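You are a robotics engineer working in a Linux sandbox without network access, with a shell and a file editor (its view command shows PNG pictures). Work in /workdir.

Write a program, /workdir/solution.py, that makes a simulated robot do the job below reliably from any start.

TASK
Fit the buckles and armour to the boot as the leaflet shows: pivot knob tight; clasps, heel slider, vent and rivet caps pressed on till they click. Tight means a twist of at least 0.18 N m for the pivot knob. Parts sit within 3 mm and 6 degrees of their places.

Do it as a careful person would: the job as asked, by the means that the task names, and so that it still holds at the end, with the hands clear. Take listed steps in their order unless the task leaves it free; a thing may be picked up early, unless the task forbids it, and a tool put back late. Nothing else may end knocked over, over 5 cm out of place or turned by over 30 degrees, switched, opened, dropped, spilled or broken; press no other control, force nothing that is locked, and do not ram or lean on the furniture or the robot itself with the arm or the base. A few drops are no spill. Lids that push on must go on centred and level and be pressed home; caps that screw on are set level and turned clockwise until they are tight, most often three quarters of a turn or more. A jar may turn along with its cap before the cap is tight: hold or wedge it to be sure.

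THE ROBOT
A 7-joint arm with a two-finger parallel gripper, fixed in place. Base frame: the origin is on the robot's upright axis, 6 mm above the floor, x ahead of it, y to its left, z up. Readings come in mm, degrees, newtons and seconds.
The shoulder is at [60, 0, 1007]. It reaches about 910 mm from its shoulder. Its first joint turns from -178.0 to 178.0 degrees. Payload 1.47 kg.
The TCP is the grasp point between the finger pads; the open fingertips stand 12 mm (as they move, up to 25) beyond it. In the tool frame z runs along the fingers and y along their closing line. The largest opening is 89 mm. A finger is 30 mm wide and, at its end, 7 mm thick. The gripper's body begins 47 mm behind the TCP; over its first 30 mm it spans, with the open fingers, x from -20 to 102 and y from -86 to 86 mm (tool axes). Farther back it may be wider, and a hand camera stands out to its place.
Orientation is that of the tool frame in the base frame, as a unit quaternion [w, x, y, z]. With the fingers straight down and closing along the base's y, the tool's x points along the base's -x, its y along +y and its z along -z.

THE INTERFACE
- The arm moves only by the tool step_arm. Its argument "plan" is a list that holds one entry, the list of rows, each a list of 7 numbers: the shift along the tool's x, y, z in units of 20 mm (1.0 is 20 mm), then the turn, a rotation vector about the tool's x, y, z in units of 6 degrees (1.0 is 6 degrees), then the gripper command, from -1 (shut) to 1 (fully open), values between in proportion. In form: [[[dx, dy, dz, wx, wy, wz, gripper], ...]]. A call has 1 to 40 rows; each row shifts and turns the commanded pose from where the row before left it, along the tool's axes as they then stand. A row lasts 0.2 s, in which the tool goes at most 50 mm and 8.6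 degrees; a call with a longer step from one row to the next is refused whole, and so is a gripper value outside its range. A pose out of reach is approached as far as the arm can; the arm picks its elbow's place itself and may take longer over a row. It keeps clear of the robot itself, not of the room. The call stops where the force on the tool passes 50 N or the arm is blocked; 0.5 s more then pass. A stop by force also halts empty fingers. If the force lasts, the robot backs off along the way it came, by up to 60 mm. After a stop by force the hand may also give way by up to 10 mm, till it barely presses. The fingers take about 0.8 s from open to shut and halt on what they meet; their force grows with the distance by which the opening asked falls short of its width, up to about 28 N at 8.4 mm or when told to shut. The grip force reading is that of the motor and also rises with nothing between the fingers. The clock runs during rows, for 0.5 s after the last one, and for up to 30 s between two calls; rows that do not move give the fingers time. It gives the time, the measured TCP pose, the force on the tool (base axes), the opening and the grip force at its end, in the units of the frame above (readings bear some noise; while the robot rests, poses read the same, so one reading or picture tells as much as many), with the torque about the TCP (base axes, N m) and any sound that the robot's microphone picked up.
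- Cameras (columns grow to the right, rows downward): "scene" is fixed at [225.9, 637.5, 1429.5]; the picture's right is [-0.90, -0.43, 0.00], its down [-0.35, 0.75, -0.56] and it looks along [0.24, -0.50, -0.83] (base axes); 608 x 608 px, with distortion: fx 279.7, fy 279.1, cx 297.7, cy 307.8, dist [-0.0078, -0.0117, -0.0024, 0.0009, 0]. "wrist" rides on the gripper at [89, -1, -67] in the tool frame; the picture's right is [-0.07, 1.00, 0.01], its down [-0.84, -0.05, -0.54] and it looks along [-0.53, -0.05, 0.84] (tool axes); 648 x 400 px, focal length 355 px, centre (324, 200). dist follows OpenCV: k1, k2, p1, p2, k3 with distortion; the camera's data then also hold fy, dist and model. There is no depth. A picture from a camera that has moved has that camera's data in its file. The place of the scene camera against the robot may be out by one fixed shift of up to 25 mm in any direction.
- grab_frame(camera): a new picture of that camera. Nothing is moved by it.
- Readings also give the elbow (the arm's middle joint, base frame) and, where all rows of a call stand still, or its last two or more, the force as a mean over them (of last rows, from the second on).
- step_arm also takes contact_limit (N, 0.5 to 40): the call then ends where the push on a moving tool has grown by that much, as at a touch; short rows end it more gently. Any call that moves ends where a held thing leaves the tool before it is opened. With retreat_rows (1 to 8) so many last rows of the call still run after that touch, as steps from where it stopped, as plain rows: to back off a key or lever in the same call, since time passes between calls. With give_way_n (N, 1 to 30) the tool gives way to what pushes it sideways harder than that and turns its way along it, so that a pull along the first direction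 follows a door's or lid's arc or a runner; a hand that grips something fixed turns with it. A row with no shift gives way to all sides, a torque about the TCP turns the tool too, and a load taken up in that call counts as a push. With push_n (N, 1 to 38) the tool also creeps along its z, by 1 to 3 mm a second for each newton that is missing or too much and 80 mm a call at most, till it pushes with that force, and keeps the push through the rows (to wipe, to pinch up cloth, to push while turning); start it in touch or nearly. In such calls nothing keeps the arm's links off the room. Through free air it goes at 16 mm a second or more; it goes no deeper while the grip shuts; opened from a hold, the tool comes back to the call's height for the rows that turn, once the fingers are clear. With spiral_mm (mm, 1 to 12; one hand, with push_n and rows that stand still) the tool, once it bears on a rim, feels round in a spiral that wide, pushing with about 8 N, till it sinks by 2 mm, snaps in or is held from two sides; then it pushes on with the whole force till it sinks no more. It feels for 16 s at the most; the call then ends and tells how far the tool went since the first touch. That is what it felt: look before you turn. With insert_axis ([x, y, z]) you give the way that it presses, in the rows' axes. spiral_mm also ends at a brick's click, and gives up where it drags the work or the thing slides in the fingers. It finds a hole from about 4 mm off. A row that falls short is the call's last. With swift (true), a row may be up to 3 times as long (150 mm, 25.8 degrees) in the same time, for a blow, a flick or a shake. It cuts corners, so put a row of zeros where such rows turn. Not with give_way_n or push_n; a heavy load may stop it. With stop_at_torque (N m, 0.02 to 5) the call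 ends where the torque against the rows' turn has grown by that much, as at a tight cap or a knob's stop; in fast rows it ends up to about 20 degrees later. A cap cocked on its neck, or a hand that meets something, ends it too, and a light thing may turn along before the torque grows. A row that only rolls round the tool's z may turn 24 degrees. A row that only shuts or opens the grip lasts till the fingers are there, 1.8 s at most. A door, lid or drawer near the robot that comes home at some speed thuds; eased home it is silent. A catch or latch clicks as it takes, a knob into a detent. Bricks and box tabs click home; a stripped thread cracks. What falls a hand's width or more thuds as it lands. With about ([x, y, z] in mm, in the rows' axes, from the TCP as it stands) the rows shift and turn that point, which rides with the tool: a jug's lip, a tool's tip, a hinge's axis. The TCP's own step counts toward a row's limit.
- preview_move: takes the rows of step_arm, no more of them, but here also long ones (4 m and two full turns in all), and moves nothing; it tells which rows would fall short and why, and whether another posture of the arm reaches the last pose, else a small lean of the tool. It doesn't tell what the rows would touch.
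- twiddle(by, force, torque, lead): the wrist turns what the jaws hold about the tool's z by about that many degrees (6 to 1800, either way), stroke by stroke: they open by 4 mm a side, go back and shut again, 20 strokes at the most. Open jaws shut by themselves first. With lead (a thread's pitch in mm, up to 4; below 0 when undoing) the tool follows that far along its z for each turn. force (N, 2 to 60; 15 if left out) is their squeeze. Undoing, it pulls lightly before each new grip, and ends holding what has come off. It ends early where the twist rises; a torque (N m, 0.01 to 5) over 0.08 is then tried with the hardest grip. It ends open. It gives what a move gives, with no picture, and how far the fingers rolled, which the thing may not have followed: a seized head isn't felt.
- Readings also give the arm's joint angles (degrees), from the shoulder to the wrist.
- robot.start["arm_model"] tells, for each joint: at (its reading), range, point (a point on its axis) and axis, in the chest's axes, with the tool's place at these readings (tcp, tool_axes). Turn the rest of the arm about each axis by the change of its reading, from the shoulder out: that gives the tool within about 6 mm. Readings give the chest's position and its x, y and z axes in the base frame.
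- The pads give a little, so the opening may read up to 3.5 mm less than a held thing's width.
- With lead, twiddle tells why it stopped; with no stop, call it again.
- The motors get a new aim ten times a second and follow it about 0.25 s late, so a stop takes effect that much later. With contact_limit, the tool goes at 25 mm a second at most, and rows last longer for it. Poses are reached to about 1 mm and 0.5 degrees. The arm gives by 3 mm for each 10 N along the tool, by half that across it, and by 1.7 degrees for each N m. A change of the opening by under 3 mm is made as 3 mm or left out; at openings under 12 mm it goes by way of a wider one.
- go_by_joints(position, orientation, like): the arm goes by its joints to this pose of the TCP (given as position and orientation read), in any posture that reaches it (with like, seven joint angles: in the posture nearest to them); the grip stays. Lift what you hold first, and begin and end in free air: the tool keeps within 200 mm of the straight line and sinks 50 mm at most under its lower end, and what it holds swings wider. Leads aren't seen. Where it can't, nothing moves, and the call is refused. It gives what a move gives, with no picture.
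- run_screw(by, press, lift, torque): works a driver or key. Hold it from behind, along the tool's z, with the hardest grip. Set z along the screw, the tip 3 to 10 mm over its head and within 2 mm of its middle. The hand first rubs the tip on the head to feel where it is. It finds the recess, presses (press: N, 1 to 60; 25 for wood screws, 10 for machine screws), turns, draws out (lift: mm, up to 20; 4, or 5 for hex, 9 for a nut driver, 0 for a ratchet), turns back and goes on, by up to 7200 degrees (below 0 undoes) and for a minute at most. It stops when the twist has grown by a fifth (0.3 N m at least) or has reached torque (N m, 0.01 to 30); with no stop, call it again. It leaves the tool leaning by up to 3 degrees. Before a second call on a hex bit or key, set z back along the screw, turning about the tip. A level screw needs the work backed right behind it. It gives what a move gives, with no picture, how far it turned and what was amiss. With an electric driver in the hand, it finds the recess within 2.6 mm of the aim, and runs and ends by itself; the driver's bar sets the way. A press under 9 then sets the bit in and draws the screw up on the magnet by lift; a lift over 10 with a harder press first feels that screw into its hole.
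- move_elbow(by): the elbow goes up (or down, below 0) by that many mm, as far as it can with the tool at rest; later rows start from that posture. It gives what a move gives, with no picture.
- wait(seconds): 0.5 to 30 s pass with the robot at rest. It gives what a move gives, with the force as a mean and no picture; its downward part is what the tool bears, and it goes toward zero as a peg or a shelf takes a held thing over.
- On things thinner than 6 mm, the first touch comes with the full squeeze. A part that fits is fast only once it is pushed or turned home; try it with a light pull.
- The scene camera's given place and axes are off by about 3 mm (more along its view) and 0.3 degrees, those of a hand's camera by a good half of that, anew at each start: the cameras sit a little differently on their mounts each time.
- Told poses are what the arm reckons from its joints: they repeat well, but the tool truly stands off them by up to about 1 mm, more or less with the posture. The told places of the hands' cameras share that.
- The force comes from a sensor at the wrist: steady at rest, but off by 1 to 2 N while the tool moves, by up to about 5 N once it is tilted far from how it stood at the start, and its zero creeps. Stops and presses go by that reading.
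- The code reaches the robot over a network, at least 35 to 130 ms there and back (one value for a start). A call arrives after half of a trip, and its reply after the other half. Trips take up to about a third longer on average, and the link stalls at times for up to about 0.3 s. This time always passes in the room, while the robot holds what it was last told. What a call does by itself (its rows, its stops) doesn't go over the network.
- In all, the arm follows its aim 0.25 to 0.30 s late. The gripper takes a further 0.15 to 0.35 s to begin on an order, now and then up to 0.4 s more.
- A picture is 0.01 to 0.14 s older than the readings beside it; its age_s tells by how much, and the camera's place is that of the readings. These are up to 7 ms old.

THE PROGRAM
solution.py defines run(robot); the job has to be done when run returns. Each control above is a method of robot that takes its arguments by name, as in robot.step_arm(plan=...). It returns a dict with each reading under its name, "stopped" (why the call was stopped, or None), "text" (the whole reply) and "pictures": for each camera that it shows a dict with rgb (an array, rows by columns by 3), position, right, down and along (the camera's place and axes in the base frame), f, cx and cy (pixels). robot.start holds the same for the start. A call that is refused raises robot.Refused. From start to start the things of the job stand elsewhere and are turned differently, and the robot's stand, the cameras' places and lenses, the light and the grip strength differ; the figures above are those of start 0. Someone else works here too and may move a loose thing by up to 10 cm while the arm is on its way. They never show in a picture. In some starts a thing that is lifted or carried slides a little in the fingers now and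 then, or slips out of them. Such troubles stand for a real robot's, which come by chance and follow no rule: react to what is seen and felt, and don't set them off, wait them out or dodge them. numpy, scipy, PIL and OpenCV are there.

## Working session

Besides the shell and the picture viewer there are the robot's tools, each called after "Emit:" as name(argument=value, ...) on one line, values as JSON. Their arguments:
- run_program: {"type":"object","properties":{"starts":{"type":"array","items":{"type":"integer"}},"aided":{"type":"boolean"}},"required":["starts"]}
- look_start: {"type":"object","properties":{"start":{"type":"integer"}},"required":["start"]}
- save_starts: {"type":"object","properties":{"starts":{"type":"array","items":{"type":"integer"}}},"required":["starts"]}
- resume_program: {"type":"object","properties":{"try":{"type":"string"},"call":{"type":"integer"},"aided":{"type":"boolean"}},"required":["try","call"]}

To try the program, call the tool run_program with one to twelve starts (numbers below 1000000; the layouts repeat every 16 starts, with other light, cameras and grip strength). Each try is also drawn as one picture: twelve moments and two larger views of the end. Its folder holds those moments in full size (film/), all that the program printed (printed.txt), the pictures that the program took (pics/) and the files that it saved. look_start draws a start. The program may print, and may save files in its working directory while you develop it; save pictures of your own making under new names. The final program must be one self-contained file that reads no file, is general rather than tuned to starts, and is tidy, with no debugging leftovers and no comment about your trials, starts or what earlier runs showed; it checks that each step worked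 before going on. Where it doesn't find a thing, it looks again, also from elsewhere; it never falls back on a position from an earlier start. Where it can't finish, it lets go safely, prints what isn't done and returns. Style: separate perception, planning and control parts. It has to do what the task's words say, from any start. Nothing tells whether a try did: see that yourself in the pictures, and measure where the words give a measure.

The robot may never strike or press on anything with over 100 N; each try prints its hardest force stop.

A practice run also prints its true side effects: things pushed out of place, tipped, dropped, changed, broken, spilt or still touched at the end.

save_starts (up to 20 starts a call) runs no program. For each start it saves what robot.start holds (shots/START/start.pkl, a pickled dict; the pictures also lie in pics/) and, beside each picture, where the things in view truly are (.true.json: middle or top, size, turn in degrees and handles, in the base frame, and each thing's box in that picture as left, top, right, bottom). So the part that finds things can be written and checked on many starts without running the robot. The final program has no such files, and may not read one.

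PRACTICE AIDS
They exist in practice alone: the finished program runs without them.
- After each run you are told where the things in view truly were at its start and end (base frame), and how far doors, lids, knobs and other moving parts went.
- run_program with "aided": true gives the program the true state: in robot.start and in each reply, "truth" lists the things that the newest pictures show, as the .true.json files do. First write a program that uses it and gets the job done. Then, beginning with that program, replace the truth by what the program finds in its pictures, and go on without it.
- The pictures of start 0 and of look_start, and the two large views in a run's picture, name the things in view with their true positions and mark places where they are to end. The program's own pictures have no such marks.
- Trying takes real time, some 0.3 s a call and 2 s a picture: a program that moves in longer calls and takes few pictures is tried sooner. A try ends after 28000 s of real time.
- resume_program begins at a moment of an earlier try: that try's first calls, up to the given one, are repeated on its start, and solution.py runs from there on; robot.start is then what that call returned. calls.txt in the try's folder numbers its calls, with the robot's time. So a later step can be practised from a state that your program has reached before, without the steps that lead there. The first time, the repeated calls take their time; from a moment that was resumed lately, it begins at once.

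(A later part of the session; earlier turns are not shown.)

```bash
cd /workdir && cat src/d_plan.py
```

```text
# ======================================================================================
# Planning
# ======================================================================================

GRASP_TILTS = (0, -12, 12, -22, 22, -30, 30, 38, 45, 52, 58)
LAYING_UPS = np.array([hand_axes(0, tilt)[2] for tilt in range(-60, 80, 2)])
ENOUGH_ROOM = 14.0


def azimuth(point):
    return bearing(point - SHOULDER)


def radius(point):
    return float(norm((point - SHOULDER) * FLAT))


def wrist_ring_distance(local):
    """From points in the tool frame to the ring on which the middle of the wrist lies."""
    return np.hypot(norm(local[..., :2]) - WRIST_ASIDE, local[..., 2] + WRIST_BEHIND)


def stretch(pose):
    return float(wrist_ring_distance(pose.inverse()(SHOULDER)))


def reachable(pose):
    return WRIST_REACH[0] < stretch(pose) < WRIST_REACH[1]


def within_reach(pose):
    """The pose, swung outward and at last drawn in by as much as the arm needs."""
    outward = heading(azimuth(pose.p))
    for _ in range(200):
        if stretch(pose) < WRIST_REACH[1]:
            break
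        if pose.R[:, 2] @ outward < 0.85:
            pose = Pose(pose.p, turn(*np.cross(outward, UP)) @ pose.R)
        else:
            pose = pose.shifted(-3.0 * outward)
    return pose


def wrist_setting(pose):
    """The hand's swing from the vertical and its roll, both against the arm's own plane."""
    R = turn(z=-azimuth(pose.p)) @ pose.R
    axis = np.cross(-UP, R[:, 2])
    swing = unit(axis) * np.degrees(np.arctan2(norm(axis), -R[2, 2]))
    return swing, bearing(R[:, 0] @ turn(*swing))


def strain(pose):
    """How awkward a pose is for the arm: a far roll, or a swing that straightens the wrist."""
    swing, roll = wrist_setting(pose)
    straight = np.clip((radius(pose.p) - 250) / 12, 0, 60)
    return 0.01 * abs(roll) + 0.08 * max(0.0, abs(roll) - 140) + 0.1 * max(0.0, -swing[1] - straight)


def way_through(start, last_joint, goals, step):
    """Poses along straight lines, rolling the way that keeps the last joint off its stops."""
    way = []
    swing0, roll0 = wrist_setting(start)
    roll0 = wrap(roll0 + last_joint) - last_joint
    for end in goals:
        swing1, roll1 = wrist_setting(end)
        nearest = roll0 + wrap(roll1 - roll0)
        if abs(nearest) < 190 or abs(nearest - roll0) < 20:
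            roll1 = nearest
        angle = norm(swing1 - swing0) + abs(roll1 - roll0 + wrap(azimuth(end.p) - azimuth(start.p)))
        count = int(max(norm(end.p - start.p) / step, angle / 7.5)) + 1
        for t in np.arange(1, count + 1) / count:
            p = start.p + t * (end.p - start.p)
            swing, roll = swing0 + t * (swing1 - swing0), roll0 + t * (roll1 - roll0)
            way.append(Pose(p, turn(z=azimuth(p)) @ turn(*swing) @ hand_axes(roll)))
        start, swing0, roll0 = end, swing1, roll1
    return way


def looking_at(point, axes, distance, mount):
    """The hand's pose that has the point in the middle of the wrist camera's picture."""
    return Pose(point - axes @ mount([0.0, 0.0, distance]), axes)


def solid_points(outline, bottom, top):
    """Points on the top and the walls of an upright block."""
    outline = np.float32(outline)
    rim = np.vstack([np.linspace(a, b, int(norm(b - a) / 5) + 1, endpoint=False)
                     for a, b in zip(outline, np.roll(outline, -1, axis=0))])
    cells = grid(*(np.arange(low, high, 8.0) for low, high in zip(outline.min(0), outline.max(0))))
    lid = [cell for cell in cells if cv2.pointPolygonTest(outline, tuple(cell), False) > 0]
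    return np.vstack([at_height(lid, top)] + [at_height(rim, z) for z in np.arange(top, bottom, -10.0)])


def clearance(pose, opening, points):
    """The distance from the hand and the wrist to the nearest of the points, up to 30 mm."""
    local = pose.inverse()(points)
    wrist = np.min(wrist_ring_distance(local) - WRIST_RADIUS, initial=30.0)
    local = local[(abs(local - [24, 0, -110]) < [120, 116, 170]).all(1)]
    boxes = hand_boxes(opening)
    outside = abs(local[:, None] - boxes.mean(1)) - abs(boxes[:, 1] - boxes[:, 0]) / 2
    return float(np.min(norm(np.maximum(outside, 0)) + np.minimum(outside.max(-1), 0), initial=wrist))


def body_depth(up):
    """How far the hand's body or the wrist reaches under the TCP; up is in the tool frame."""
    wrist = WRIST_BEHIND * up[..., 2] + WRIST_ASIDE * norm(up[..., :2]) + WRIST_RADIUS
    return np.maximum(-(up @ HAND_CORNERS.T).min(-1), wrist)


class Bench:
    """What is known of the table: the boot, the leaflet, the strap rest and the parts."""

    def __init__(self, boot):
        self.boot = boot
        self.fixture = boot.place(np.vstack([PINS] + [solid_points(*block) for block in FIXTURE]))
        self.leaflet = np.zeros((0, 3))
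        self.rest = np.zeros((0, 3))
        self.loose = []
        self.fitted = []
        self.failed_grips = []
        self.travel_height = boot.table + 152.0 * boot.scale + 50.0

    def obstacles(self, over, without=None):
        """Points on everything that stands higher than a level."""
        loose = [part for part in self.loose if (part.score > 0.55 or part in self.known(part.kind))
                 and not (without and part.overlaps(without))]
        points = np.vstack([self.fixture, self.leaflet, self.rest] + [part.points for part in loose + self.fitted])
        return points[points[:, 2] > over + 2]

    def hides(self, eye, point):
        """Whether the boot, what is on it or the leaflet stands between the eye and a point."""
        ray = (eye - point) / (eye - point)[2]
        for outline, _, top in FIXTURE:
            rise = self.boot.table + (top - 12) * self.boot.scale - point[2]
            x, y, _ = self.boot.local(point + rise * ray)
            if rise > 0 and cv2.pointPolygonTest(np.float32(outline), (x, y), True) > 3:
                return True
        for part in self.fitted:
            rise = part.centre[2] - point[2]
            if rise > 30 and part.covers(point + rise * ray):
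                return True
        crossing = point + (self.leaflet[:, 2:] - point[2]) * ray
        return bool((norm(crossing - self.leaflet) < 10).any())

    def on_table(self, point):
        x, y, _ = self.boot.pose.inverse()(point)
        return -700 < x < 560 and -300 < y < 330

    def is_new(self, part):
        """Whether a stray can be where it seems, and isn't a part or a boss that is known."""
        blank = not part.kind.shape.from_above(part.pose.upper_side)[1].any()
        others = self.fitted + [other for kind in KINDS for other in self.known(kind) if other.score > 0.45]
        if any(norm(other.centre - part.centre) < (25 if blank and other.overlaps(part) else 5) for other in others):
            return False
        on_pin = norm(self.boot.pins - part.centre).min() < 16 and any(map(part.covers, self.boot.pins))
        return self.on_table(part.centre) and part.corners[:, 2].min() > self.boot.table - 6 and not (
            on_pin and part.kind is CAP and not self.fitted[-1].covers(part.centre))

    def note(self, view, parts):
        """Takes newly seen parts into the list and gives those that can be real."""
        parts = [p for p in parts if self.on_table(p.centre) and not self.hides(view.camera.p, p.centre)]
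        self.loose = best_apart(self.loose + parts)
        return parts

    def note_rest(self):
        """The strap rest lies under the straps, across them."""
        cells = grid(span(38, 7.5), span(30, 7.5), [0]) * self.boot.scale
        straps = [strap for strap in self.known(STRAP) if strap.pose.p[2] > self.boot.table + 5]
        self.rest = np.vstack([self.rest] + [strap.pose(cells) for strap in straps])

    def forget(self, part):
        self.loose = [other for other in self.loose if not other.overlaps(part)]

    def update(self, part):
        self.forget(part)
        self.loose.append(part)

    def wanted(self, kind):
        return sum(k is kind for k, _ in STEPS) - sum(part.kind is kind for part in self.fitted)

    def known(self, kind):
        """The likeliest loose parts of a kind, as many as are still to be fitted."""
        parts = [part for part in self.loose if part.kind is kind]
        return sorted(parts, key=lambda part: -part.astray - part.score)[:self.wanted(kind)]

    def missing(self, kinds):
        return [kind for kind in kinds if sum(p.score > 0.45 for p in self.known(kind)) < self.wanted(kind)]

    def bare_pins(self):
        return [n for n, pin in enumerate(self.boot.pins) if not any(part.covers(pin) for part in self.fitted)]

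    def has_failed(self, pose):
        return any(norm(pose.p - grip.p) < 5 and pose.angle_to(grip) < 10 for grip in self.failed_grips)

    def seat(self, place):
        return self.boot.pose @ Pose(place.p * self.boot.scale, place.R)

    def way_up(self, pose, held=None):
        """Poses from the given one back along the fingers, then up till the boot can be passed."""
        up = pose.R[2]
        depth = max(30.0, body_depth(up), -(held.corners @ up).min() if held else 0.0)
        top = self.travel_height + depth - 30.0
        if pose.p[2] > top - 10.0:
            return [pose]
        way = [pose @ Pose([0.0, 0.0, -back]) for back in (20.0, 45.0)]
        heights = np.arange(top, way[-1].p[2], -30.0)[::-1]
        return [within_reach(p) for p in way + [way[-1].at_height(z) for z in heights]]


def viewpoint(bench, points, height, mount, taken=()):
    """An easy pose that shows the points nearly from above, from another side than views taken."""
    middle = points.mean(0)
    options = []
    for yaw, tilt, aside in product(span(150, 50), range(0, 70, 8), span(0.3, 0.3)):
        axes = hand_axes(azimuth(middle) + yaw, tilt)
        ray, eye = unit(axes @ mount.R @ [aside, -0.18, 1.0]), axes @ mount.p
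        pose = Pose(middle - eye - ray * (middle[2] - eye[2] - height) / ray[2], axes)
        if reachable(pose):
            slant = np.degrees(np.arccos(-ray[2]))
            repeats = sum(norm(unit(middle - view.camera.p) - ray) < 0.35 for view in taken)
            options.append((0.004 * slant ** 2 + 2 * strain(pose) + abs(aside) + 12 * repeats, pose))
    best, least = None, np.inf
    for cost, pose in sorted(options, key=lambda option: option[0]):
        if cost < least and clearance(pose, FULL_OPENING, bench.leaflet) > 25:
            cost += 30 * np.mean([bench.hides(pose(mount.p), point) for point in points])
            if cost < least:
                best, least = pose, cost
    return best


@dataclass(frozen=True)
class Grasp:
    """A way to take a part."""

    yaw: float           # the part's axis that the fingers lie along
    along: float         # how far along it from the middle they take the part
    width: float
    spare: float         # by this much they open wider
    tips: float = 1.0    # how far over the part's underside they end
    skew: float = 0.0    # their turn against that axis
    tilt: float = 0.0
    lean: float = 0.0    # sideways, so that one finger stands higher
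    doubt: float = 0.0

    @property
    def opening(self):
        return min(self.width + self.spare, FULL_OPENING)

    def pose(self, part, tips):
        """The hand's pose with the fingers' lowest corner that far over the part's underside."""
        frame = part.box[0]
        yaw = frame.yaw + self.yaw + self.skew
        axes = turn(*(self.lean * heading(yaw))) @ hand_axes(yaw, self.tilt)
        corner = -np.sign(self.tilt) * FINGER_HALF_WIDTH
        back = corner * max(0.0, 1 - abs(self.tilt) / 45) ** 2 * heading(yaw)
        dip = (self.opening / 2 + FINGER_THICKNESS) * abs(np.sin(np.radians(self.lean)))
        spot = frame(self.along * heading(self.yaw)) + back + (tips + dip) * UP
        return Pose(spot - axes @ [corner, 0.0, fingertip(self.width)], axes)


def fitting_grasps(part):
    """Upright grasps in which a part can go straight to its seat."""
    kind, shape = part.kind, part.kind.shape
    yaws = (0, 180) if shape.period else range(0, 360, 15)
    along, width, tips = np.array([kind.grip_x - shape.centre[0], shape.size[1], kind.grip_z]) * part.scale
    return [Grasp(yaw, along * heading(yaw)[0], width, spare, tips) for yaw, spare in product(yaws, (18.0, 9.0))]


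def holds(part):
    """Upright grasps of all sorts: across a part or along it, off its middle, askew."""
    length, width, _ = part.box[1]
    if not part.kind.shape.period and part.pose.upper_side[2]:
        return [Grasp(yaw, share * width, width, 0.0) for yaw, share in product(range(0, 360, 15), span(0.15, 0.15))]
    widest = -part.kind.shape.centre[0] * part.scale
    across = [Grasp(yaw, along * heading(yaw)[0], (width + 20 * abs(heading(skew)[1])) / heading(skew)[0], 0.0, skew=skew)
              for yaw, skew, along in product((0, 180), span(30, 15),
                                              [widest] if part.kind is GUARD else span(0.3, 0.3) * length)]
    lengthwise = [Grasp(yaw, share * width, abs(heading(skew)[:2]) @ [length, width], 0.0, skew=skew, doubt=1.0)
                  for yaw, skew, share in product((90, 270), span(15, 15), span(0.3, 0.3))]
    return [hold for hold in across + lengthwise if hold.width < FULL_OPENING - 8]


def moving_grasps(part):
    """Any grasp that will do to move a part to a better place, or to turn it over."""
    grasps = []
    for hold, tilt, spare, side in product(holds(part), GRASP_TILTS, (16.0, 8.0), (0, -1, 1)):
        rise = np.clip(0.8 * part.box[1][2] - 4.5, 0, 8)
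        lean = side * np.degrees(np.arcsin(rise / (hold.width + spare / 2 + FINGER_THICKNESS)))
        doubt = hold.doubt + 0.2 * abs(hold.skew) + 0.1 * abs(tilt) + 0.15 * abs(hold.along) + 5 * abs(side)
        grasp = replace(hold, spare=spare, tilt=tilt, lean=lean)
        if not side or 3 < abs(lean) < 20:
            if part.pose.tilt > 40:
                doubt += 0.6 * laying(part.moved(grasp.pose(part, grasp.tips).inverse()), grasp.opening)[1]
            grasps.append(replace(grasp, doubt=doubt))
    return grasps


def dragging_grasps(part):
    """Ways to set the shut fingertips on a part, slanting, to draw it into the open."""
    return [Grasp(yaw, share * abs(heading(yaw) @ part.box[1]), 0.0, 0.0, skew=skew, tilt=tilt,
                  doubt=10 * share + 0.05 * abs(tilt))
            for yaw, share, skew, tilt in product(range(0, 360, 90), (0.0, 0.2, 0.35), range(0, 360, 30),
                                                  (-30, 30, 45, 58))]


def best_grasp(bench, part, grasps, least):
    """The grasp that keeps best clear of everything, or None if none keeps the least distance."""
    points = bench.obstacles(part.box[0].p[2], without=part)
    points = points[norm((points - part.centre) * FLAT) < 400]
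    best, best_merit = None, -np.inf
    for grasp in sorted(grasps, key=lambda g: g.doubt):
        pose = grasp.pose(part, 1.0)
        ease = 0.25 * grasp.spare - grasp.doubt - strain(pose)
        if ease + ENOUGH_ROOM < best_merit or not reachable(pose) or bench.has_failed(pose):
            continue
        room = min(clearance(pose, grasp.opening, points), ENOUGH_ROOM)
        if room >= least and ease + room > best_merit and all(
                clearance(above, grasp.opening, points) >= least for above in bench.way_up(pose)):
            best, best_merit = grasp, ease + room
    return best


def squared_up(held):
    """A part in an upright grasp, as the flat pads have turned and centred it."""
    yaw = 0 if held.pose.R[0, 0] > 0 or not held.kind.shape.period else 180
    return replace(held, pose=Pose(held.pose.p * [1, 0, 1], hand_axes(yaw).T))


def laying(held, opening):
    """The hand's pose that lays a held part at the origin most nearly upright, and what is amiss."""
    ups = np.vstack([held.pose.R[:, 2], LAYING_UPS])
    part, tips = (-(ups @ points.T).min(1) for points in (held.corners, tip_corners(opening)))
    height = np.maximum.reduce([part, tips, body_depth(ups) + 4])
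    amiss = np.degrees(np.arccos(np.clip(ups @ ups[0], -1, 1))) + 0.6 * (height - part) + 3 * (height - np.maximum(part, tips))
    up = ups[amiss.argmin()]
    ahead = unit(np.cross(up, [0.0, 1.0, 0.0]))
    axes = np.array([ahead, np.cross(up, ahead), up])
    return Pose(at_height(-axes @ held.centre, height[amiss.argmin()]), axes), amiss.min()


def free_spot(bench, hand, held, opening):
    """The hand's pose that lays a held part where it can be taken again with room to spare."""
    points = bench.obstacles(bench.boot.table)
    spots = bench.boot.pose(grid(np.arange(-500, 360, 15), np.arange(-190, 150, 15), [0]))
    room = cKDTree(points[:, :2]).query(spots[:, :2])[0] - held.kind.shape.size[0] / 2
    tall = cKDTree(points[points[:, 2] > bench.boot.table + 40, :2]).query(spots[:, :2])[0]
    reach = norm((spots - SHOULDER) * FLAT)
    merit = (np.minimum(room, 35) + np.minimum(tall, 105) - 0.05 * norm(spots - hand.p)
             - 0.5 * np.maximum(0, abs(reach - 530) - 140) - 100 * (room < 8))
    lying, amiss = laying(held, opening)

    def is_free(pose):
        return reachable(pose) and all(clearance(p, opening, points) > 8 for p in [pose] + bench.way_up(pose))

    # A part that needs another turn has to be taken from the opposite side next.
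    for sides, spot in product([(0, 180), (0,)] if amiss > 60 else [(0,)], spots[np.argsort(-merit)[:200]]):
        yaw = hand.yaw + azimuth(spot) - azimuth(hand.p)
        for spin in sorted(span(180, 30), key=lambda s: 0.03 * abs(s) + strain(level(spot, yaw + s) @ lying)):
            if all(is_free(level(spot, yaw + spin + side) @ lying) for side in sides):
                return level(spot, yaw + spin) @ lying
    return None


def turned_seat(bench, held, seat, opening):
    """Of the turns in which a held part fits its seat, the one that suits the hand best."""
    points = bench.obstacles(seat.p[2])
    points = points[norm((points - seat.p) * FLAT) > 5]

    def merit(option):
        hand = option @ held.pose.inverse()
        return min(clearance(hand, opening, points), ENOUGH_ROOM) - 3 * strain(hand)

    return max((seat @ level([0, 0, 0], yaw) for yaw in np.arange(0, 360, held.kind.shape.period or 15)), key=merit)
```

```bash
cd /workdir && cat src/e1_arm.py src/e2_look.py
```

```text
# ======================================================================================
# Control: the arm
# ======================================================================================

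FELL_SHORT = "the arm fell short"


class Trouble(Exception):
    """Something that spoils the present attempt."""


class Slipped(Trouble):
    """The held part has left the fingers."""


def grip_command(opening):
    return float(np.clip(2 * opening / FULL_OPENING - 1, -1, 1))


class Arm:
    """Moves the hand to poses in the base frame and keeps the latest readings."""

    def __init__(self, robot):
        self.robot = robot
        self.grip = 1.0
        self.correction = Pose()
        self.clicked = False
        self.read(robot.start)
        self.told_mount = self.pose.inverse() @ self.look().told

    @property
    def mount(self):
        return self.told_mount @ self.correction

    def call(self, control, **arguments):
        try:
            return getattr(self.robot, control)(**arguments)
        except self.robot.Refused as refusal:
            raise Trouble(f"the robot refused: {refusal}") from refusal

    def read(self, reply, aim=None):
        """Takes in the readings, and keeps track of the commanded pose round which they scatter."""
        w, x, y, z = reply["orientation"]
        self.pose = Pose(reply["position"], Rotation.from_quat([x, y, z, w]).as_matrix())
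        self.opening = float(reply["gripper_width"])
        self.squeeze = float(reply["finger_force"])
        self.joints = np.array(reply["joint angles"], float)
        self.clicked |= any(sound in str(reply.get("heard")) for sound in ("snap", "click"))
        there = aim and not reply["stopped"] and self.is_at(aim, 1.5)
        self.aim = aim.towards(self.pose, 0.25) if there else self.pose
        if "left the tool" in str(reply["stopped"]):
            raise Slipped("it slipped out of the fingers")
        return reply["stopped"]

    def is_at(self, pose, within):
        return norm(pose.p - self.pose.p) < within and pose.angle_to(self.pose) < within

    def look(self):
        picture = self.call("grab_frame", camera="wrist")["pictures"]["wrist"]
        return View(picture, self.pose, self.opening, self.correction)

    def steps(self, way):
        """Rows for step_arm, each with the pose at which it ends."""
        here = self.aim
        for goal in way:
            start = here
            count = int(max(norm(goal.p - here.p) / 48.0, here.angle_to(goal) / 8.3)) + 1
            for k in range(count):
                there = start.towards(goal, (k + 1) / count)
                move, here = here.inverse() @ there, there
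                yield [*(move.p / 20.0).tolist(), *(turn_vector(move.R) / 6.0).tolist(), self.grip], there

    def follow(self, way, **options):
        """Goes through the poses; tells why it stopped early, or None."""
        rows, aims = zip(*self.steps(way))
        for first in range(0, len(rows), 40):
            reply = self.call("step_arm", plan=[list(rows[first:first + 40])], **options)
            aim = aims[:first + 40][-1]
            if self.read(reply, aim) or not self.is_at(aim, 15.0):
                return reply["stopped"] or FELL_SHORT
        return None

    def go(self, *goals, step=40.0, **options):
        """A move through free air; after a push the arm takes up its give first."""
        stop = self.follow(way_through(self.aim, self.joints[6], goals, step), **options)
        if stop == FELL_SHORT and self.is_at(goals[-1], 35.0):
            stop = self.follow(goals[-1:], **options)
        if stop:
            raise Trouble(stop)

    def feel(self, goal, force, step=1.0):
        """Creeps to the goal; tells whether it touched something on the way."""
        count = int(norm(goal.p - self.aim.p) / step) + 1
        way = [self.aim.towards(goal, (k + 1) / count) for k in range(count)]
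        return self.follow(way, contact_limit=force) is not None

    def set_opening(self, opening):
        self.grip = grip_command(opening)
        self.follow([self.aim])

    def push(self, force, rows=3, roll=0.0, **options):
        row = [0.0] * 5 + [roll / rows / 6.0, self.grip]
        self.read(self.call("step_arm", plan=[[row] * rows], push_n=force, **options))

    def twist(self, angle, torque):
        """Screws in what is between the fingers; gives the angle turned and whether it is tight."""
        reply = self.call("twiddle", by=angle, force=20, torque=torque, lead=KNOB_LEAD)
        stop = str(self.read(reply))
        self.grip = grip_command(self.opening)
        if "nothing" in stop:
            raise Trouble("it is not between the fingers")
        return float(reply.get("fingers rolled", 0.0)), "torque asked" in stop

    def go_elbow_up(self, goal):
        """Goes by the joints, if they allow it, into the posture with the elbow over the arm's line."""
        x, y, z, w = Rotation.from_matrix(goal.R).as_quat().tolist()
        like = [azimuth(goal.p), 0.0, 0.0, 110.0, 0.0, 60.0, -wrist_setting(goal)[1]]
        try:
            self.read(self.robot.go_by_joints(position=goal.p.tolist(), orientation=[w, x, y, z], like=like), goal)
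        except self.robot.Refused:
            self.go(goal)

    def travel(self, goal):
        """A move high over the table, which ends with the elbow up."""
        self.go(goal)
        if abs(self.joints[2]) > 12:
            self.go_elbow_up(goal)


# ======================================================================================
# Control: looking around
# ======================================================================================

# Places in the boot's frame, with the hand's turn and tilt, from which the pins are measured.
PIN_VIEWS = (((-165, 20), 0, 26), ((-165, 20), 0, 0), ((-130, 20), -80, 0), ((10, 0), -80, 0),
             ((60, -110), -80, 0), ((50, -120), 0, 0), ((30, -30), 0, 26), ((20, 0), 0, 0),
             ((20, -20), 80, 0), ((-130, 20), 80, 0))
# Places round the boot that are looked at in search of parts.
SEARCH_PLACES = ((-430, 20), (-430, -150), (-170, -130), (220, -160), (230, 0), (210, 130))
NOOKS = ((125, -30), (125, -150), (380, -100), (380, 100), (125, 70), (10, -110), (-90, -60),
         (-220, -65), (-100, -220), (-300, -60), (-560, -130), (-560, 50), (-320, 70), (0, 110), (-160, 100))


def ready_pose(direction):
    return Pose(SHOULDER + 420 * heading(direction) + 30 * UP, hand_axes(direction, 10))


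def sight_boot(arm, place):
    """Looks for the boot at a place and makes sure of it from a second point of view."""
    z = SHOULDER[2] - 130.0
    direction = azimuth(place)
    spot = at_height(place, z) - 30 * heading(direction)
    arm.travel(within_reach(looking_at(spot, hand_axes(direction, 30), 320, arm.mount)))
    first = arm.look()
    pins = match_pins(first, z)
    if not pins:
        return None
    boot = rough_boot(first, pins, z)
    spot = boot.place([-40, -50, SEAT])
    arm.travel(within_reach(looking_at(spot, hand_axes(azimuth(spot), 10), 300, arm.mount)))
    second = arm.look()
    again = match_pins(second, z)
    if len(pins) + len(again) < 16:
        return None
    boot, _, error = adjust_boot(boot, [(first, pins), (second, again)])
    return boot if error < 1.5 and 0.8 < boot.scale < 1.2 else None


def find_boot(arm):
    """Tries what the fixed camera suggests, then every direction."""
    ahead = azimuth(arm.pose.p)
    arm.go_elbow_up(ready_pose(ahead))
    scene = View(arm.call("grab_frame", camera="scene")["pictures"]["scene"])
    likely = [place for place in dark_places(scene) if abs(wrap(azimuth(place) - ahead)) < 80]
    sweep = [SHOULDER + 570 * heading(ahead + side) for side in sorted(span(100, 20), key=abs)]
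    for place in likely + sweep:
        boot = abs(azimuth(place)) < 165 and sight_boot(arm, place)
        if boot:
            return boot
    raise Trouble("the boot was not found")


def measure_boot(arm, boot):
    """Measures the boot from close by, and with it the wrist camera's mounting."""
    sightings = []
    for spot, yaw, tilt in PIN_VIEWS:
        axes = hand_axes(boot.pose.yaw + 90 + yaw, tilt)
        arm.go(within_reach(looking_at(boot.place([*spot, SEAT + 11]), axes, 190, arm.mount)))
        view = arm.look()
        sightings.append((view, boot.measure(view, reach=4.0)))
        if len(sightings) > 1:
            boot, arm.correction, error = adjust_boot(boot, sightings)
    if error > 1.0 or sum(len(pins) for _, pins in sightings) < 25:
        raise Trouble("the boot could not be measured")
    return boot


class Lookout:
    """Keeps the bench up to date by looking at it."""

    def __init__(self, arm, bench):
        self.arm, self.bench = arm, bench

    def measure_leaflet(self):
        """Takes overlapping pictures along the far side of the boot."""
        boot, views = self.bench.boot, []
        for x in (-170, -250, -330, -410, -90, -10, 70, 150):
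            spot = boot.place([x, -20, 0])
            axes = hand_axes(azimuth(spot), 40)
            self.arm.travel(within_reach(Pose(at_height(spot, self.bench.travel_height + 90), axes)))
            views.append(self.arm.look())
            leaflet = find_leaflet(views, boot) if len(views) > 2 else None
            if leaflet is not None:
                self.bench.leaflet = leaflet
                return

    def look_at(self, points, rise=0.0, taken=()):
        pose = viewpoint(self.bench, points, self.bench.travel_height + rise, self.arm.mount, taken)
        if pose is None:
            raise Trouble("there is no way to look at it")
        self.arm.travel(pose)
        return self.arm.look()

    def scan(self, view, centre, reach):
        bench = self.bench
        kinds = [kind for kind in KINDS if bench.wanted(kind)]
        return bench.note(view, find_parts(view, kinds, bench.boot, centre, reach))

    def search(self, places, kinds, rise=70.0):
        """Looks at place after place till no part of these kinds is missing."""
        for place in places:
            if not self.bench.missing(kinds):
                return
            spot = self.bench.boot.place([*place, 5])
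            self.scan(self.look_at(spot[None], rise), spot, 120 + 2 * rise)

    def survey(self):
        self.measure_leaflet()
        self.search(SEARCH_PLACES, KINDS)
        self.search(NOOKS, KINDS, rise=15.0)
        self.bench.note_rest()

    def confirm(self, part):
        """Looks at a part and its neighbours again; gives it as it lies now, or None."""
        bench, views = self.bench, []
        for _ in range(3):
            view = self.look_at(part.corners[::len(part.corners) // 8], taken=views)
            views.append(view)
            for other in list(bench.loose):
                if other is part or (norm(other.centre - part.centre) < 70 and view.sees(other.corners).all()
                                     and not any(bench.hides(view.camera.p, c) for c in other.corners[::3])):
                    bench.forget(other)
            found = [p for p in self.scan(view, part.centre, 150) if p.kind is part.kind]
            found = [p for p in found if norm(p.centre - part.centre) < 25]
            if found or not bench.missing([part.kind]):
                return max(found, key=lambda p: p.score, default=None)
        return None

    def locate(self, kind):
        """A loose part of this kind, just seen."""
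        for _ in range(6):
            if not self.bench.known(kind):
                self.search(SEARCH_PLACES + NOOKS, [kind])
            known = self.bench.known(kind)
            if not known:
                break
            part = self.confirm(known[0])
            if part:
                return part
        raise Trouble("it was not found")
```

```bash
cd /workdir && cat src/e3_job.py; cat x_log.py x3.py ed.py tr.sh
```

```text
# ======================================================================================
# Control: fetching parts
# ======================================================================================

SOFT_SQUEEZES = np.array([1.8, 2.4, 3.0])    # by this much the opening falls short of a soft part's width


class Picker:
    """Takes parts off the table and lays them back."""

    def __init__(self, arm, bench, lookout):
        self.arm, self.bench, self.lookout = arm, bench, lookout
        self.held = None    # the part in the hand, in the tool frame

    def rise(self):
        self.arm.go(*self.bench.way_up(self.arm.aim))

    def approach(self, part, grasp):
        """Brings the open hand close to a part; gives the part as it shows from there."""
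        way = self.bench.way_up(grasp.pose(part, 1.0))
        self.arm.set_opening(grasp.opening)
        self.arm.travel(way[-1])
        self.arm.go(*way[:0:-1])
        view = self.arm.look()
        seen = refit(view, part)
        trace('near', seen.score, looks_right(view, seen), seen.pose.p - part.pose.p, view.sees(part.corners).mean())
        if seen.score < 0.3:
            raise Trouble("it is no longer where it was")
        return seen

    def grip(self, part, grasp):
        """Feels for the surface beside the part, and shuts the fingers just over it."""
        arm = self.arm
        arm.go(grasp.pose(part, 1.0) @ Pose([0, 0, -25]))
        arm.go(grasp.pose(part, 3.0), step=4.0, contact_limit=4.0)
        touched = arm.feel(arm.aim.lifted(part.pose.p[2] - 4 - lowest_tip(arm.aim, arm.opening)), 2.5)
        surface = lowest_tip(arm.pose, arm.opening) - part.pose.p[2] if touched else 0.0
        trace('touch', touched, surface)
        if surface > 3.5:
            raise Trouble("the fingers met something")
        arm.go(grasp.pose(part, surface + grasp.tips))
        for opening in grasp.width - SOFT_SQUEEZES if part.kind.soft else [0.0]:
            arm.set_opening(opening)
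            trace('grip', arm.opening - grasp.width, arm.squeeze)
            if arm.opening > 0.6 * grasp.width and arm.squeeze > 1.0:
                return
            arm.set_opening(grasp.opening)
        raise Trouble("the fingers missed it")

    def take(self, part, grasp):
        self.bench.failed_grips.append(grasp.pose(part, 1.0))
        part = self.approach(part, grasp)
        self.grip(part, grasp)
        self.bench.failed_grips.pop()
        self.bench.forget(part)
        self.held = part.moved(self.arm.pose.inverse())
        self.rise()

    def let_go(self):
        self.held = None
        self.arm.set_opening(self.arm.opening + 8.0)

    def put_down(self):
        """Lays the held part on a free place of the table."""
        arm, held = self.arm, self.held
        spot = free_spot(self.bench, held.moved(arm.pose), held.pose, arm.opening + 8.0)
        if spot is None:
            raise Trouble("there is no room to lay it down")
        way = self.bench.way_up(spot)
        arm.travel(way[-1])
        arm.go(*way[::-1])
        arm.feel(spot.lifted(4), 3.0, step=3.0) or arm.feel(spot.lifted(-3), 3.0)
        self.bench.update(replace(held.moved(arm.pose), score=1.0))
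        self.let_go()
        self.rise()

    def fetch(self, kind):
        """Ends with a part of this kind upright in the hand, moving it first if need be."""
        for _ in range(4):
            part = self.lookout.locate(kind)
            grasp = best_grasp(self.bench, part, fitting_grasps(part), 4.0)
            if grasp:
                self.take(part, grasp)
                if abs(self.arm.opening - grasp.width) < 1.5:
                    self.held = squared_up(self.held)
                    return
            else:
                grasp = best_grasp(self.bench, part, moving_grasps(part), 2.0)
                trace('move', grasp)
                if grasp is None:
                    self.bench.failed_grips.clear()
                    raise Trouble("the hand can't get at it")
                self.take(part, grasp)
            self.put_down()
        raise Trouble("it could not be taken upright")


# ======================================================================================
# Control: fitting parts
# ======================================================================================

HOME = 2.0           # a part that stops nearer than this over its seat is on its pins
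PRESS = 38.0
KNOB_TORQUE = 0.26   # N m; tight is 0.18


class Fitter:
    """Brings the held part to its seat, fastens it and checks it."""

    def __init__(self, arm, bench, picker):
        self.arm, self.bench, self.picker = arm, bench, picker
        self.drifts = []    # places on the boot, each with how far off the arm's readings were there

    def drift(self, view, seat):
        """By how much the bare pins near a seat show off their places."""
        boot, held = self.bench.boot, self.picker.held.moved(view.tool)
        bare = [n for n in self.bench.bare_pins() if not hides(view, held, boot.pins[n], 6.0)]
        offsets = [view.on_plane(pixel, boot.pins[n, 2]) - boot.pins[n]
                   for n, pixel in boot.measure(view, 2.0, bare).items()]
        trace('pins', [(o @ view.tool.R)[:2].round(1).tolist() for o in offsets])
        offsets = [offset for offset in offsets if norm(offset) < 1.8]
        if offsets:
            self.drifts.insert(0, (seat.p, np.median(offsets, axis=0)))
        return min(self.drifts, key=lambda d: norm(d[0] - seat.p), default=(None, np.zeros(3)))[1]

    def line_up(self, seat):
        """Looks at the held part and the pins; gives the hand's pose with the part at home."""
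        arm, held = self.arm, self.picker.held
        hover = (seat @ held.pose.inverse()) @ Pose([-25, 0, -42])
        arm.travel(hover.at_height(max(hover.p[2], self.bench.travel_height)))
        arm.go(hover)
        view = arm.look()
        seen = refit_held(view, held)
        slide = seen.pose.p[2] - held.pose.p[2]
        trace('hover', seen.score, held.pose.p, slide, truth_of(held.moved(view.tool), view.tool))
        if seen.score < 0.2:
            raise Trouble("it has shifted in the fingers")
        if seen.score > 0.45 and 1.0 < slide < 5.0:
            self.picker.held = held = seen
        return (seat @ held.pose.inverse()).shifted(self.drift(view, seat))

    def gap(self, goal):
        trace('gap', goal.inverse()(self.arm.pose.p))
        return self.arm.pose.p[2] - goal.p[2]

    def set_on(self, goal):
        """Lowers the held part over its pins, feeling round for them if it stops on their heads."""
        arm, kind = self.arm, self.picker.held.kind
        arm.go(goal.lifted(42), goal.lifted(31))
        arm.clicked = False
        arm.feel(goal.lifted(-5), 3.0 if kind.soft else 6.0)
        if kind.fastening == "screwed":
            self.gap(goal)
            arm.push(4.0, rows=8, roll=150.0)
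        elif kind.fastening == "pressed" and not arm.clicked:
            self.gap(goal)
            arm.push(PRESS, spiral_mm=3)
        for _ in range(2):
            if kind.fastening == "laid" and self.gap(goal) > HOME:
                arm.push(10.0, spiral_mm=3)
        if self.gap(goal) > {"laid": HOME, "pressed": 3.0, "screwed": 9.0}[kind.fastening] and not arm.clicked:
            raise Trouble("it does not go over its pins")
        self.picker.let_go()

    def press_top(self, part, force):
        """Presses on the middle of a part with the shut fingertips."""
        arm = self.arm
        top = part.pose([0.0, 0.0, part.kind.shape.size[2] * part.scale])
        above = Pose(top + (fingertip(0.0) + 12) * UP, hand_axes(arm.aim.yaw))
        arm.go(above)
        arm.set_opening(0.0)
        arm.feel(above.lifted(-15), 4.0)
        trace('top', arm.pose.p[2] - fingertip(0.0) - top[2])
        arm.push(force, rows=8)
        arm.go(above.lifted(20))

    def is_seated(self, part):
        """Looks whether the part lies on its seat."""
        self.arm.go(self.arm.aim.lifted(50))
        view = self.arm.look()
        seen = refit(view.halved, part, reach=2.0, spin=4.0)
        trace('check', seen.score, (seen.pose.p - part.pose.p) @ view.tool.R, wrap(seen.pose.yaw - part.pose.yaw), truth_of(part, view.tool))
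        return seen.score > 0.3 and norm(seen.centre - part.centre) < 2.0 and seen.pose.angle_to(part.pose) < 4.0

    def click(self, part):
        for _ in range(3):
            if not self.arm.clicked:
                self.press_top(part, PRESS)
        self.is_seated(part)
        return self.arm.clicked

    def tighten(self, part):
        """Turns the knob till it is tight."""
        arm = self.arm
        grasp = replace(fitting_grasps(part)[0], yaw=azimuth(part.centre) - part.pose.yaw)
        home = grasp.pose(part, grasp.tips)
        gap = KNOB_THREAD
        for _ in range(8):
            arm.go(home.lifted(max(gap - 1.0, 0.0)), contact_limit=12.0)
            angle, tight = arm.twist(720, KNOB_TORQUE)
            gap -= KNOB_LEAD * angle / 360
            trace('screw', angle, tight, gap)
            if tight:
                return self.is_seated(part)
        return False

    def fit(self, kind, place):
        self.picker.fetch(kind)
        seat = turned_seat(self.bench, kind, self.bench.seat(place), self.picker.held.pose, self.arm.opening + 8)
        self.set_on(self.line_up(seat))
        part = Part(kind, seat, self.bench.boot.scale)
        if not {"laid": self.is_seated, "pressed": self.click, "screwed": self.tighten}[kind.fastening](part):
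            print(kind.name, 'NOT SEATED?')
        self.bench.fitted.append(part)
        self.picker.rise()


def run(robot):
    arm = Arm(robot)
    bench = Bench(measure_boot(arm, find_boot(arm)))
    lookout = Lookout(arm, bench)
    picker = Picker(arm, bench, lookout)
    fitter = Fitter(arm, bench, picker)
    lookout.survey()
    for kind, place in STEPS:
        trace('=====', kind.name)
        for _ in range(5):
            try:
                picker.rise()
                if picker.held:
                    picker.put_down()
                fitter.fit(kind, place)
                break
            except Trouble as why:
                print(kind.name, str(why)[:60])
                trace('TROUBLE', why)
                if isinstance(why, Slipped):
                    picker.held = None
                    arm.set_opening(FULL_OPENING)
                    spot, views = at_height(arm.pose.p, bench.boot.table), []
                    picker.rise()
                    for _ in range(3):
                        views.append(lookout.look_at(spot[None], 30, views))
                        lookout.scan(views[-1], spot, 200)
                    trace('fell', bench.boot.local(spot), [(t['tilt'], bench.boot.local(t['centre']).round()) for t in TRUTH['now'] if t['name'] == kind.name])
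                if 'not found' in str(why):
                    break
    picker.rise()
import pickle, sys, time
LOG=[]; TRUTH={}; G={}
np.set_printoptions(precision=2,suppress=True,linewidth=170)
_f=open('trace.txt','w')
def trace(*a): print(*a,file=_f,flush=True)
def _l(self):
    y=self.robot.grab_frame(camera="wrist")
    tag='/'.join(sys._getframe(k).f_code.co_name for k in (2,1))
    LOG.append(dict(tag=tag,call=G.get('n'),pic=y['pictures']['wrist'],truth=y.get('truth'),corr=(self.correction.p,self.correction.R),read={k:v for k,v in self.reply.items() if k not in('pictures','truth','text')}))
    TRUTH['now']=y.get('truth') or []
    return View(y['pictures']['wrist'], self.pose, self.opening, self.correction)
Arm.look=_l
_r=Arm.read
def _rd(self,reply,aim=None):
    self.reply=reply; return _r(self,reply,aim)
Arm.read=_rd
_mb=measure_boot
def measure_boot(arm,boot):
    b=_mb(arm,boot); LOG[0]['boot']=(b.pose.p,b.pose.yaw,b.scale); trace('boot',b.pose.p,round(b.pose.yaw,2),round(b.scale,4),arm.correction.p,turn_vector(arm.correction.R)); return b
class Spy:
    STD=('clock','position','orientation','force:','ft_torque','gripper_width','finger_force','joint angles','elbow','joints allow','chest','truth','mean force')
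    def __init__(s,r): s.r=r; s.start=r.start; s.Refused=r.Refused; G['n']=0
    def __getattr__(s,name):
        def f(**k):
            G['n']+=1; y=getattr(s.r,name)(**k)
            st=[sys._getframe(i).f_code.co_name for i in (3,2,1)]
            if name=='grab_frame': trace('#%d pic %d'%(G['n'],len(LOG))); return y
            o={a:b for a,b in k.items() if a not in('plan','position','orientation','like')}
            ex=' | '.join(l for l in y['text'].split('\n') if not l.startswith(s.STD))
            ex=ex.replace('the force on the tool changed by as much as was asked','touch').split('; the commanded')[0]+(' | '+ex.split('| ')[-1] if '; the commanded' in ex and '; the commanded' not in ex.split('| ')[-1] else '')
            trace('#%d'%G['n'],'/'.join(st[:2]),len(k.get('plan',[[]])[0]),o or '',y.get('position'),'F',y.get('force'),'w',y.get('gripper_width'),y.get('finger_force'),np.round(y.get('joint angles',[0])).astype(int).tolist(),ex)
            return y
        return f
def logged(run):
    def f(robot):
        try: run(Spy(robot))
        finally: pickle.dump(LOG,open('log.pkl','wb'))
    return f
def truth_of(part,tool):
    c=[t for t in TRUTH['now'] if t['name']==part.kind.name and norm(t['centre']-part.centre)<22]
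    return 'T %s tilt %s'%(((c[0]['centre']-part.centre)@tool.R).round(1),c[0]['tilt']) if c else 'T none'
run=logged(run)
def sub(f,a,b):
    f='/workdir/src/'+f+'.py'; s=open(f).read(); assert s.count(a)==1,(f,a,s.count(a)); open(f,'w').write(s.replace(a,b))
#!/bin/bash
# tr.sh run_start [regex]
sed -n '/=====/,$p' /workdir/runs/${1/_/_start}/trace.txt | grep -E "${2:-^[^#]|spiral|lead|heard}" | sed -E 's/([0-9]\.[0-9]{2})[0-9]+/\1/g; s/np.float64//g; s/ +/ /g' | cut -c1-${3:-300}
```

View /workdir/start0/pics/000_scene.png

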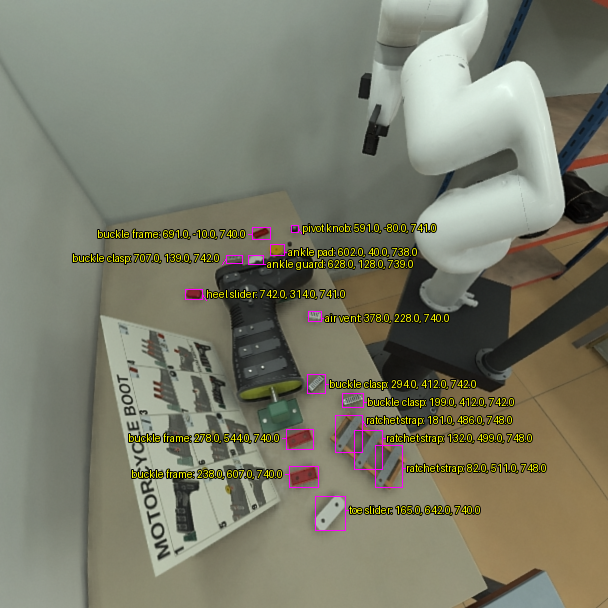

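```bash
cd /workdir && ls runs | tail -20; cat t23.py; cat xd.py; cat t8.py; cat dd.py; cat dv.py | head -60; cat vw.py st.py
```

```text
013_start2
014_start16
015_start16
016_start16
017_start16
018_start16
018_start2
018_start3
018_start4
019_start16
020_start10
020_start5
020_start6
020_start7
020_start8
020_start9
021_start0
021_start1
021_start12
021_start14
from dd import *
import time,sys
from multiprocessing import Pool
cv2.setNumThreads(1)

def bench_of(c):
    b,t=c['b'],c['t']; B=Bench(b); T={}
    for v in c['far']+c['near']:
        for u in v.log['truth']:
            if u['name'] in KIND and norm(np.array(u['centre'])-t['centre'])>3: T[tuple(u['centre'])]=u
    for u in T.values():
        k,p=truth_pose(u,b); q=Part(k,p,b.scale); B.fitted.append(q.moved(Pose(u['centre']-q.centre)))
    return B
def find_strays(v,k,B,c,r): return best_apart([p for p in sol.find_strays(v,k,B,c,r) if B.is_new(p) and norm((p.centre-c)*FLAT)<r*1.3])
def job(i):
    c=case(i); b,k,t=c['b'],c['kind'],c['t']; B=bench_of(c); ctr=np.array(t['centre']); t0=time.time()
    F=find_strays(c['far'],k,B,c['spot'],200); t1=time.time(); N=find_strays(c['near'],k,B,ctr,40)
    f=lambda P:' '.join('[%.2f t%d d%d%s]'%(p.score,p.pose.tilt,norm(p.centre-ctr),'B' if p.centre[2]>b.table+80 else '') for p in P[:3]).replace('0.','.')
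    return '%d %s t%d %.0f+%.0fs far %s near %s'%(i,k.name[-5:] if 'slider' not in k.name else k.name[:4],t['tilt'],t1-t0,time.time()-t1,f(F),f(N))
if __name__=='__main__':
    with Pool(2) as p:
        for r in p.imap(job,[int(a) for a in sys.argv[1:]] or range(38)): print(r,flush=True)
def run(robot):
    arm = Arm(robot)
    bench = Bench(measure_boot(arm, find_boot(arm)))
    lookout = Lookout(arm, bench); picker = Picker(arm, bench, lookout)
    lookout.survey()
    rng=np.random.default_rng(int(abs(bench.boot.pose.p[0])*100)); out=[]
    todo=[p for k in KINDS for p in bench.known(k)]
    for p in todo:
        try:
            picker.rise()
            part=lookout.confirm(p)
            grasp=part and best_grasp(bench, part, fitting_grasps(part), 4.0)
            if not grasp: continue
            picker.take(part,grasp)
            before=[t['centre'] for l in LOG for t in l['truth'] or []]
            places=[pl for k,pl in STEPS if k is p.kind]
            seat=turned_seat(bench,p.kind,bench.seat(places[rng.integers(len(places))]),picker.held.pose,40)
            hover=(seat@picker.held.pose.inverse()).at_height(bench.travel_height+8)
            way=way_through(arm.aim,arm.joints[6],[hover],40)
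            rows,aims=map(list,zip(*arm.steps(way)))
            k=max(0,len(rows)-int(rng.integers(1,6)))
            for r in rows[k:]: r[6]=grip_command(arm.opening+8)
            arm.grip=rows[-1][6]; picker.held=None
            arm.read(robot.step_arm(plan=[rows[:40]]))
            arm.set_opening(FULL_OPENING)
            spot=at_height(aims[min(k+2,len(aims)-1)].p,bench.boot.table+60); views=[]; i0=len(LOG); new={}
            for _ in range(3):
                views.append(lookout.look_at(spot[None],40,views))
                new.update({tuple(t['centre']):t for t in TRUTH['now'] if t['name']==p.kind.name and min(norm(np.array(before)-t['centre']))>3})
            if new:
                t=list(new.values())[-1]; views=[]
                for _ in range(3): views.append(lookout.look_at(np.array([t['centre']]),10,views))
                out.append((p.kind.name,i0,len(LOG),t,spot))
                trace('DROP',p.kind.name,i0,bench.boot.local(spot).round(),bench.boot.local(np.array(t['centre'])).round(),t['tilt'])
            else: trace('DROP',p.kind.name,i0,bench.boot.local(spot).round(),'unseen')
        except Trouble as why:
            trace('TROUBLE',why); picker.held=None; arm.set_opening(FULL_OPENING)
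    pickle.dump(out,open('drops.pkl','wb'))
run=logged(run)
from dd import *
import time,sys,os
if not os.path.exists('v/lay.pkl'):
    D=dict(DATA); D.update({11:'runs/009_start11/log.pkl',15:'runs/009_start15/log.pkl'}); out={}
    for i in sorted(D): b,V,T=load(D[i]); out[i]=(b,T)
    pickle.dump(out,open('v/lay.pkl','wb'))
LAY=pickle.load(open('v/lay.pkl','rb'))
def bench(i):
    b,T=LAY[i]; B=Bench(b); B.loose=[Part(*truth_pose(t,b),b.scale) for t in T if truth_pose(t,b)[0]]; B.note_rest(); return B
def gs(g): return 'y%d%+d t%d l%d a%d'%(g.yaw,g.skew,g.tilt,g.lean,g.along)
if __name__=='__main__':
  for i in LAY:
    B=bench(i); b=B.boot; out=[]; t=time.time(); n=0
    for k,pl in STEPS:
        P=[p for p in B.loose if p.kind is k]
        if not P: continue
        G=[best_grasp(B,p,fitting_grasps(p),4) for p in P]; j=np.argmax([g is not None for g in G]); p=P[j]
        if not G[j]:
            g=best_grasp(B,p,moving_grasps(p),2); n+=1
            c=g and clearance(g.pose(p,1),g.opening,B.obstacles(p.pose.p[2],p)); B.loose.remove(p)
            f=g and free_spot(B,g.pose(p,1),p.moved(g.pose(p,1).inverse()),g.opening)
            if not g or not f or c<9 or g.lean or g.skew or g.along: out.append('%s r%d '%(p.kind.name.replace(' slider','').split()[-1],radius(p.centre))+('NONE' if not g else gs(g)+' c%d d%s'%(c,f and int(norm(f.p-p.centre)))))
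        else: B.loose.remove(p)
        B.fitted.append(Part(k,B.seat(pl),b.scale))
    print(i,n,'%.0fs'%(time.time()-t),' | '.join(out),flush=True)
from dv import *
import sol
from sol import *
KIND={k.name:k for k in KINDS}
def cases():
    out=[]
    for f in sorted(glob.glob('runs/021_*/drops.pkl')):
        b,V,T=load(f.replace('drops','log'))
        for name,i0,i1,t,spot in pickle.load(open(f,'rb')): out.append(dict(id=len(out),b=b,kind=KIND[name],far=V[i0:i0+3],near=V[i0+3:i1],t=t,spot=spot,V=V,i0=i0))
    return out
def crop(v,p,mm=60,px=200):
    c=v.project(np.array(p,float)); k=px/(2*mm/v.pixel_size(np.array(p,float)))
    M=np.array([[k,0,px/2-k*c[0]],[0,k,px/2-k*c[1]]])
    return cv2.warpAffine(v.rgb,M,(px,px),flags=cv2.INTER_CUBIC).clip(0,255).astype('u1'),M
if __name__=='__main__':
    ims=[]
    for c in cases():
        im,_=crop(c['near'][0],c['t']['centre'],max(28,c['kind'].shape.size[0]*.6),180); cv2.putText(im,'%d t%d'%(c['id'],c['t']['tilt']),(2,14),0,.5,(0,255,0)); ims.append(im)
    save('a',tile(ims,8))
def case(i):
    c=pickle.load(open('/workdir/v/case%d.pkl'%i,'rb')); c['kind']=KIND[c['kind']]
    for k in ('far','near'):
        V=[]
        for l,corr in c[k]: v=View(l['pic'],Pose(*tool(l['read'])),l['read']['gripper_width'],corr); v.log=l; V.append(v)
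        c[k]=V
    return c
import numpy as np, cv2, pickle
from scipy.spatial.transform import Rotation as Rot
np.set_printoptions(precision=2,suppress=True,linewidth=170)
def proj(c,P):
    P=np.asarray(P,float)-c['position']; z=P@c['along']
    return np.stack([c['cx']+c['f']*(P@c['right'])/z,c['cy']+c['f']*(P@c['down'])/z],-1)
def ray(c,u,v): return c['along']+c['right']*(u-c['cx'])/c['f']+c['down']*(v-c['cy'])/c['f']
def onz(c,u,v,z):
    d=ray(c,u,v); return c['position']+d*(z-c['position'][2])/d[2]
def tool(r):
    q=r['orientation']; return np.array(r['position']),Rot.from_quat([*q[1:],q[0]]).as_matrix()
def tile(ims,n):
    h=max(i.shape[0] for i in ims);w=max(i.shape[1] for i in ims)
    ims=[np.pad(i,((0,h-i.shape[0]),(0,w-i.shape[1]),(0,0))) for i in ims]; ims+=[ims[0]*0]*(-len(ims)%n)
    return np.vstack([np.hstack(ims[i:i+n]) for i in range(0,len(ims),n)])
def save(n,im): cv2.imwrite(f'/workdir/v/{n}.png',np.ascontiguousarray(im[:,:,::-1]))
import glob,json
DATA={int(p.split('start')[1].split('/')[0]):p for p in sorted(glob.glob('/workdir/runs/00[567]_start*/log.pkl'))}
def load(path):
    import sol
    L=pickle.load(open(DATA.get(path,path),'rb')); c=sol.Pose(*L[-1]['corr']); V=[]; T={}
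    for l in L:
        v=sol.View(l['pic'],sol.Pose(*tool(l['read'])),l['read']['gripper_width'],c); v.tag=l['tag']; v.log=l; V.append(v)
        for t in l['truth'] or []: T[(t['name'],tuple(t['centre']))]=t
    p,y,s=L[0]['boot']
    return sol.Boot(sol.level(p,y),s),V,list(T.values())
def truth_pose(t,b):
    import sol
    k={k.name:k for k in sol.KINDS}.get(t['name'])
    if not k: return None,None
    return k,sol.level([*t['centre'][:2],b.table+k.levels[0]*b.scale],t['yaw']+(0 if k is sol.GUARD else 90))@sol.Pose(-k.shape.centre*sol.FLAT*b.scale)
import sys
from dv import *
ims=[]
for a in sys.argv[1:]:
    if '_' in a: L=pickle.load(open(f'runs/{a.replace("_","_start")}/log.pkl','rb')); r=a; continue
    im=L[int(a)]['pic']['rgb'].astype('u1').copy(); cv2.putText(im,r+' '+a,(4,16),0,.6,(0,255,0)); ims.append(im)
save('a',tile(ims,min(len(ims),2) if len(ims)<5 else 3))
import sys,re,glob,collections,numpy as np
D=collections.defaultdict(lambda:collections.defaultdict(list))
for f in sum([sorted(glob.glob(f'runs/{r}_*/trace.txt')) for r in sys.argv[1:]],[]):
    k=None
    for l in open(f):
        if l.startswith('====='): k=l[6:].strip()
        elif k and l[0]!='#':
            n=[float(x) for x in re.findall(r'-?\d+\.?\d*(?:e-?\d+)?',l.replace('float64',''))]; w=l.split()[0]
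            if w=='check': D[k]['cs']+=n[:1]; D[k]['cx']+=n[1:2]; D[k]['cy']+=n[2:3]; D[k]['yaw']+=n[4:5]; D[k]['lastgap']+=[g]
            if w=='hover': D[k]['hs']+=n[:1]; D[k]['slide']+=n[4:5]
            if w=='near': D[k]['near']+=n[:1]
            if w=='top': D[k]['top']+=n[:1]
            if w=='touch': D[k]['touch']+=n[:1]
            if w=='gap': g=-n[2]
for k,d in D.items(): print(k,' | '.join('%s %.2g %.2g %.2g'%(a,min(v),np.median(v),max(v))+(' n%d'%len(v) if a=='top' else '') for a,v in d.items()))
```

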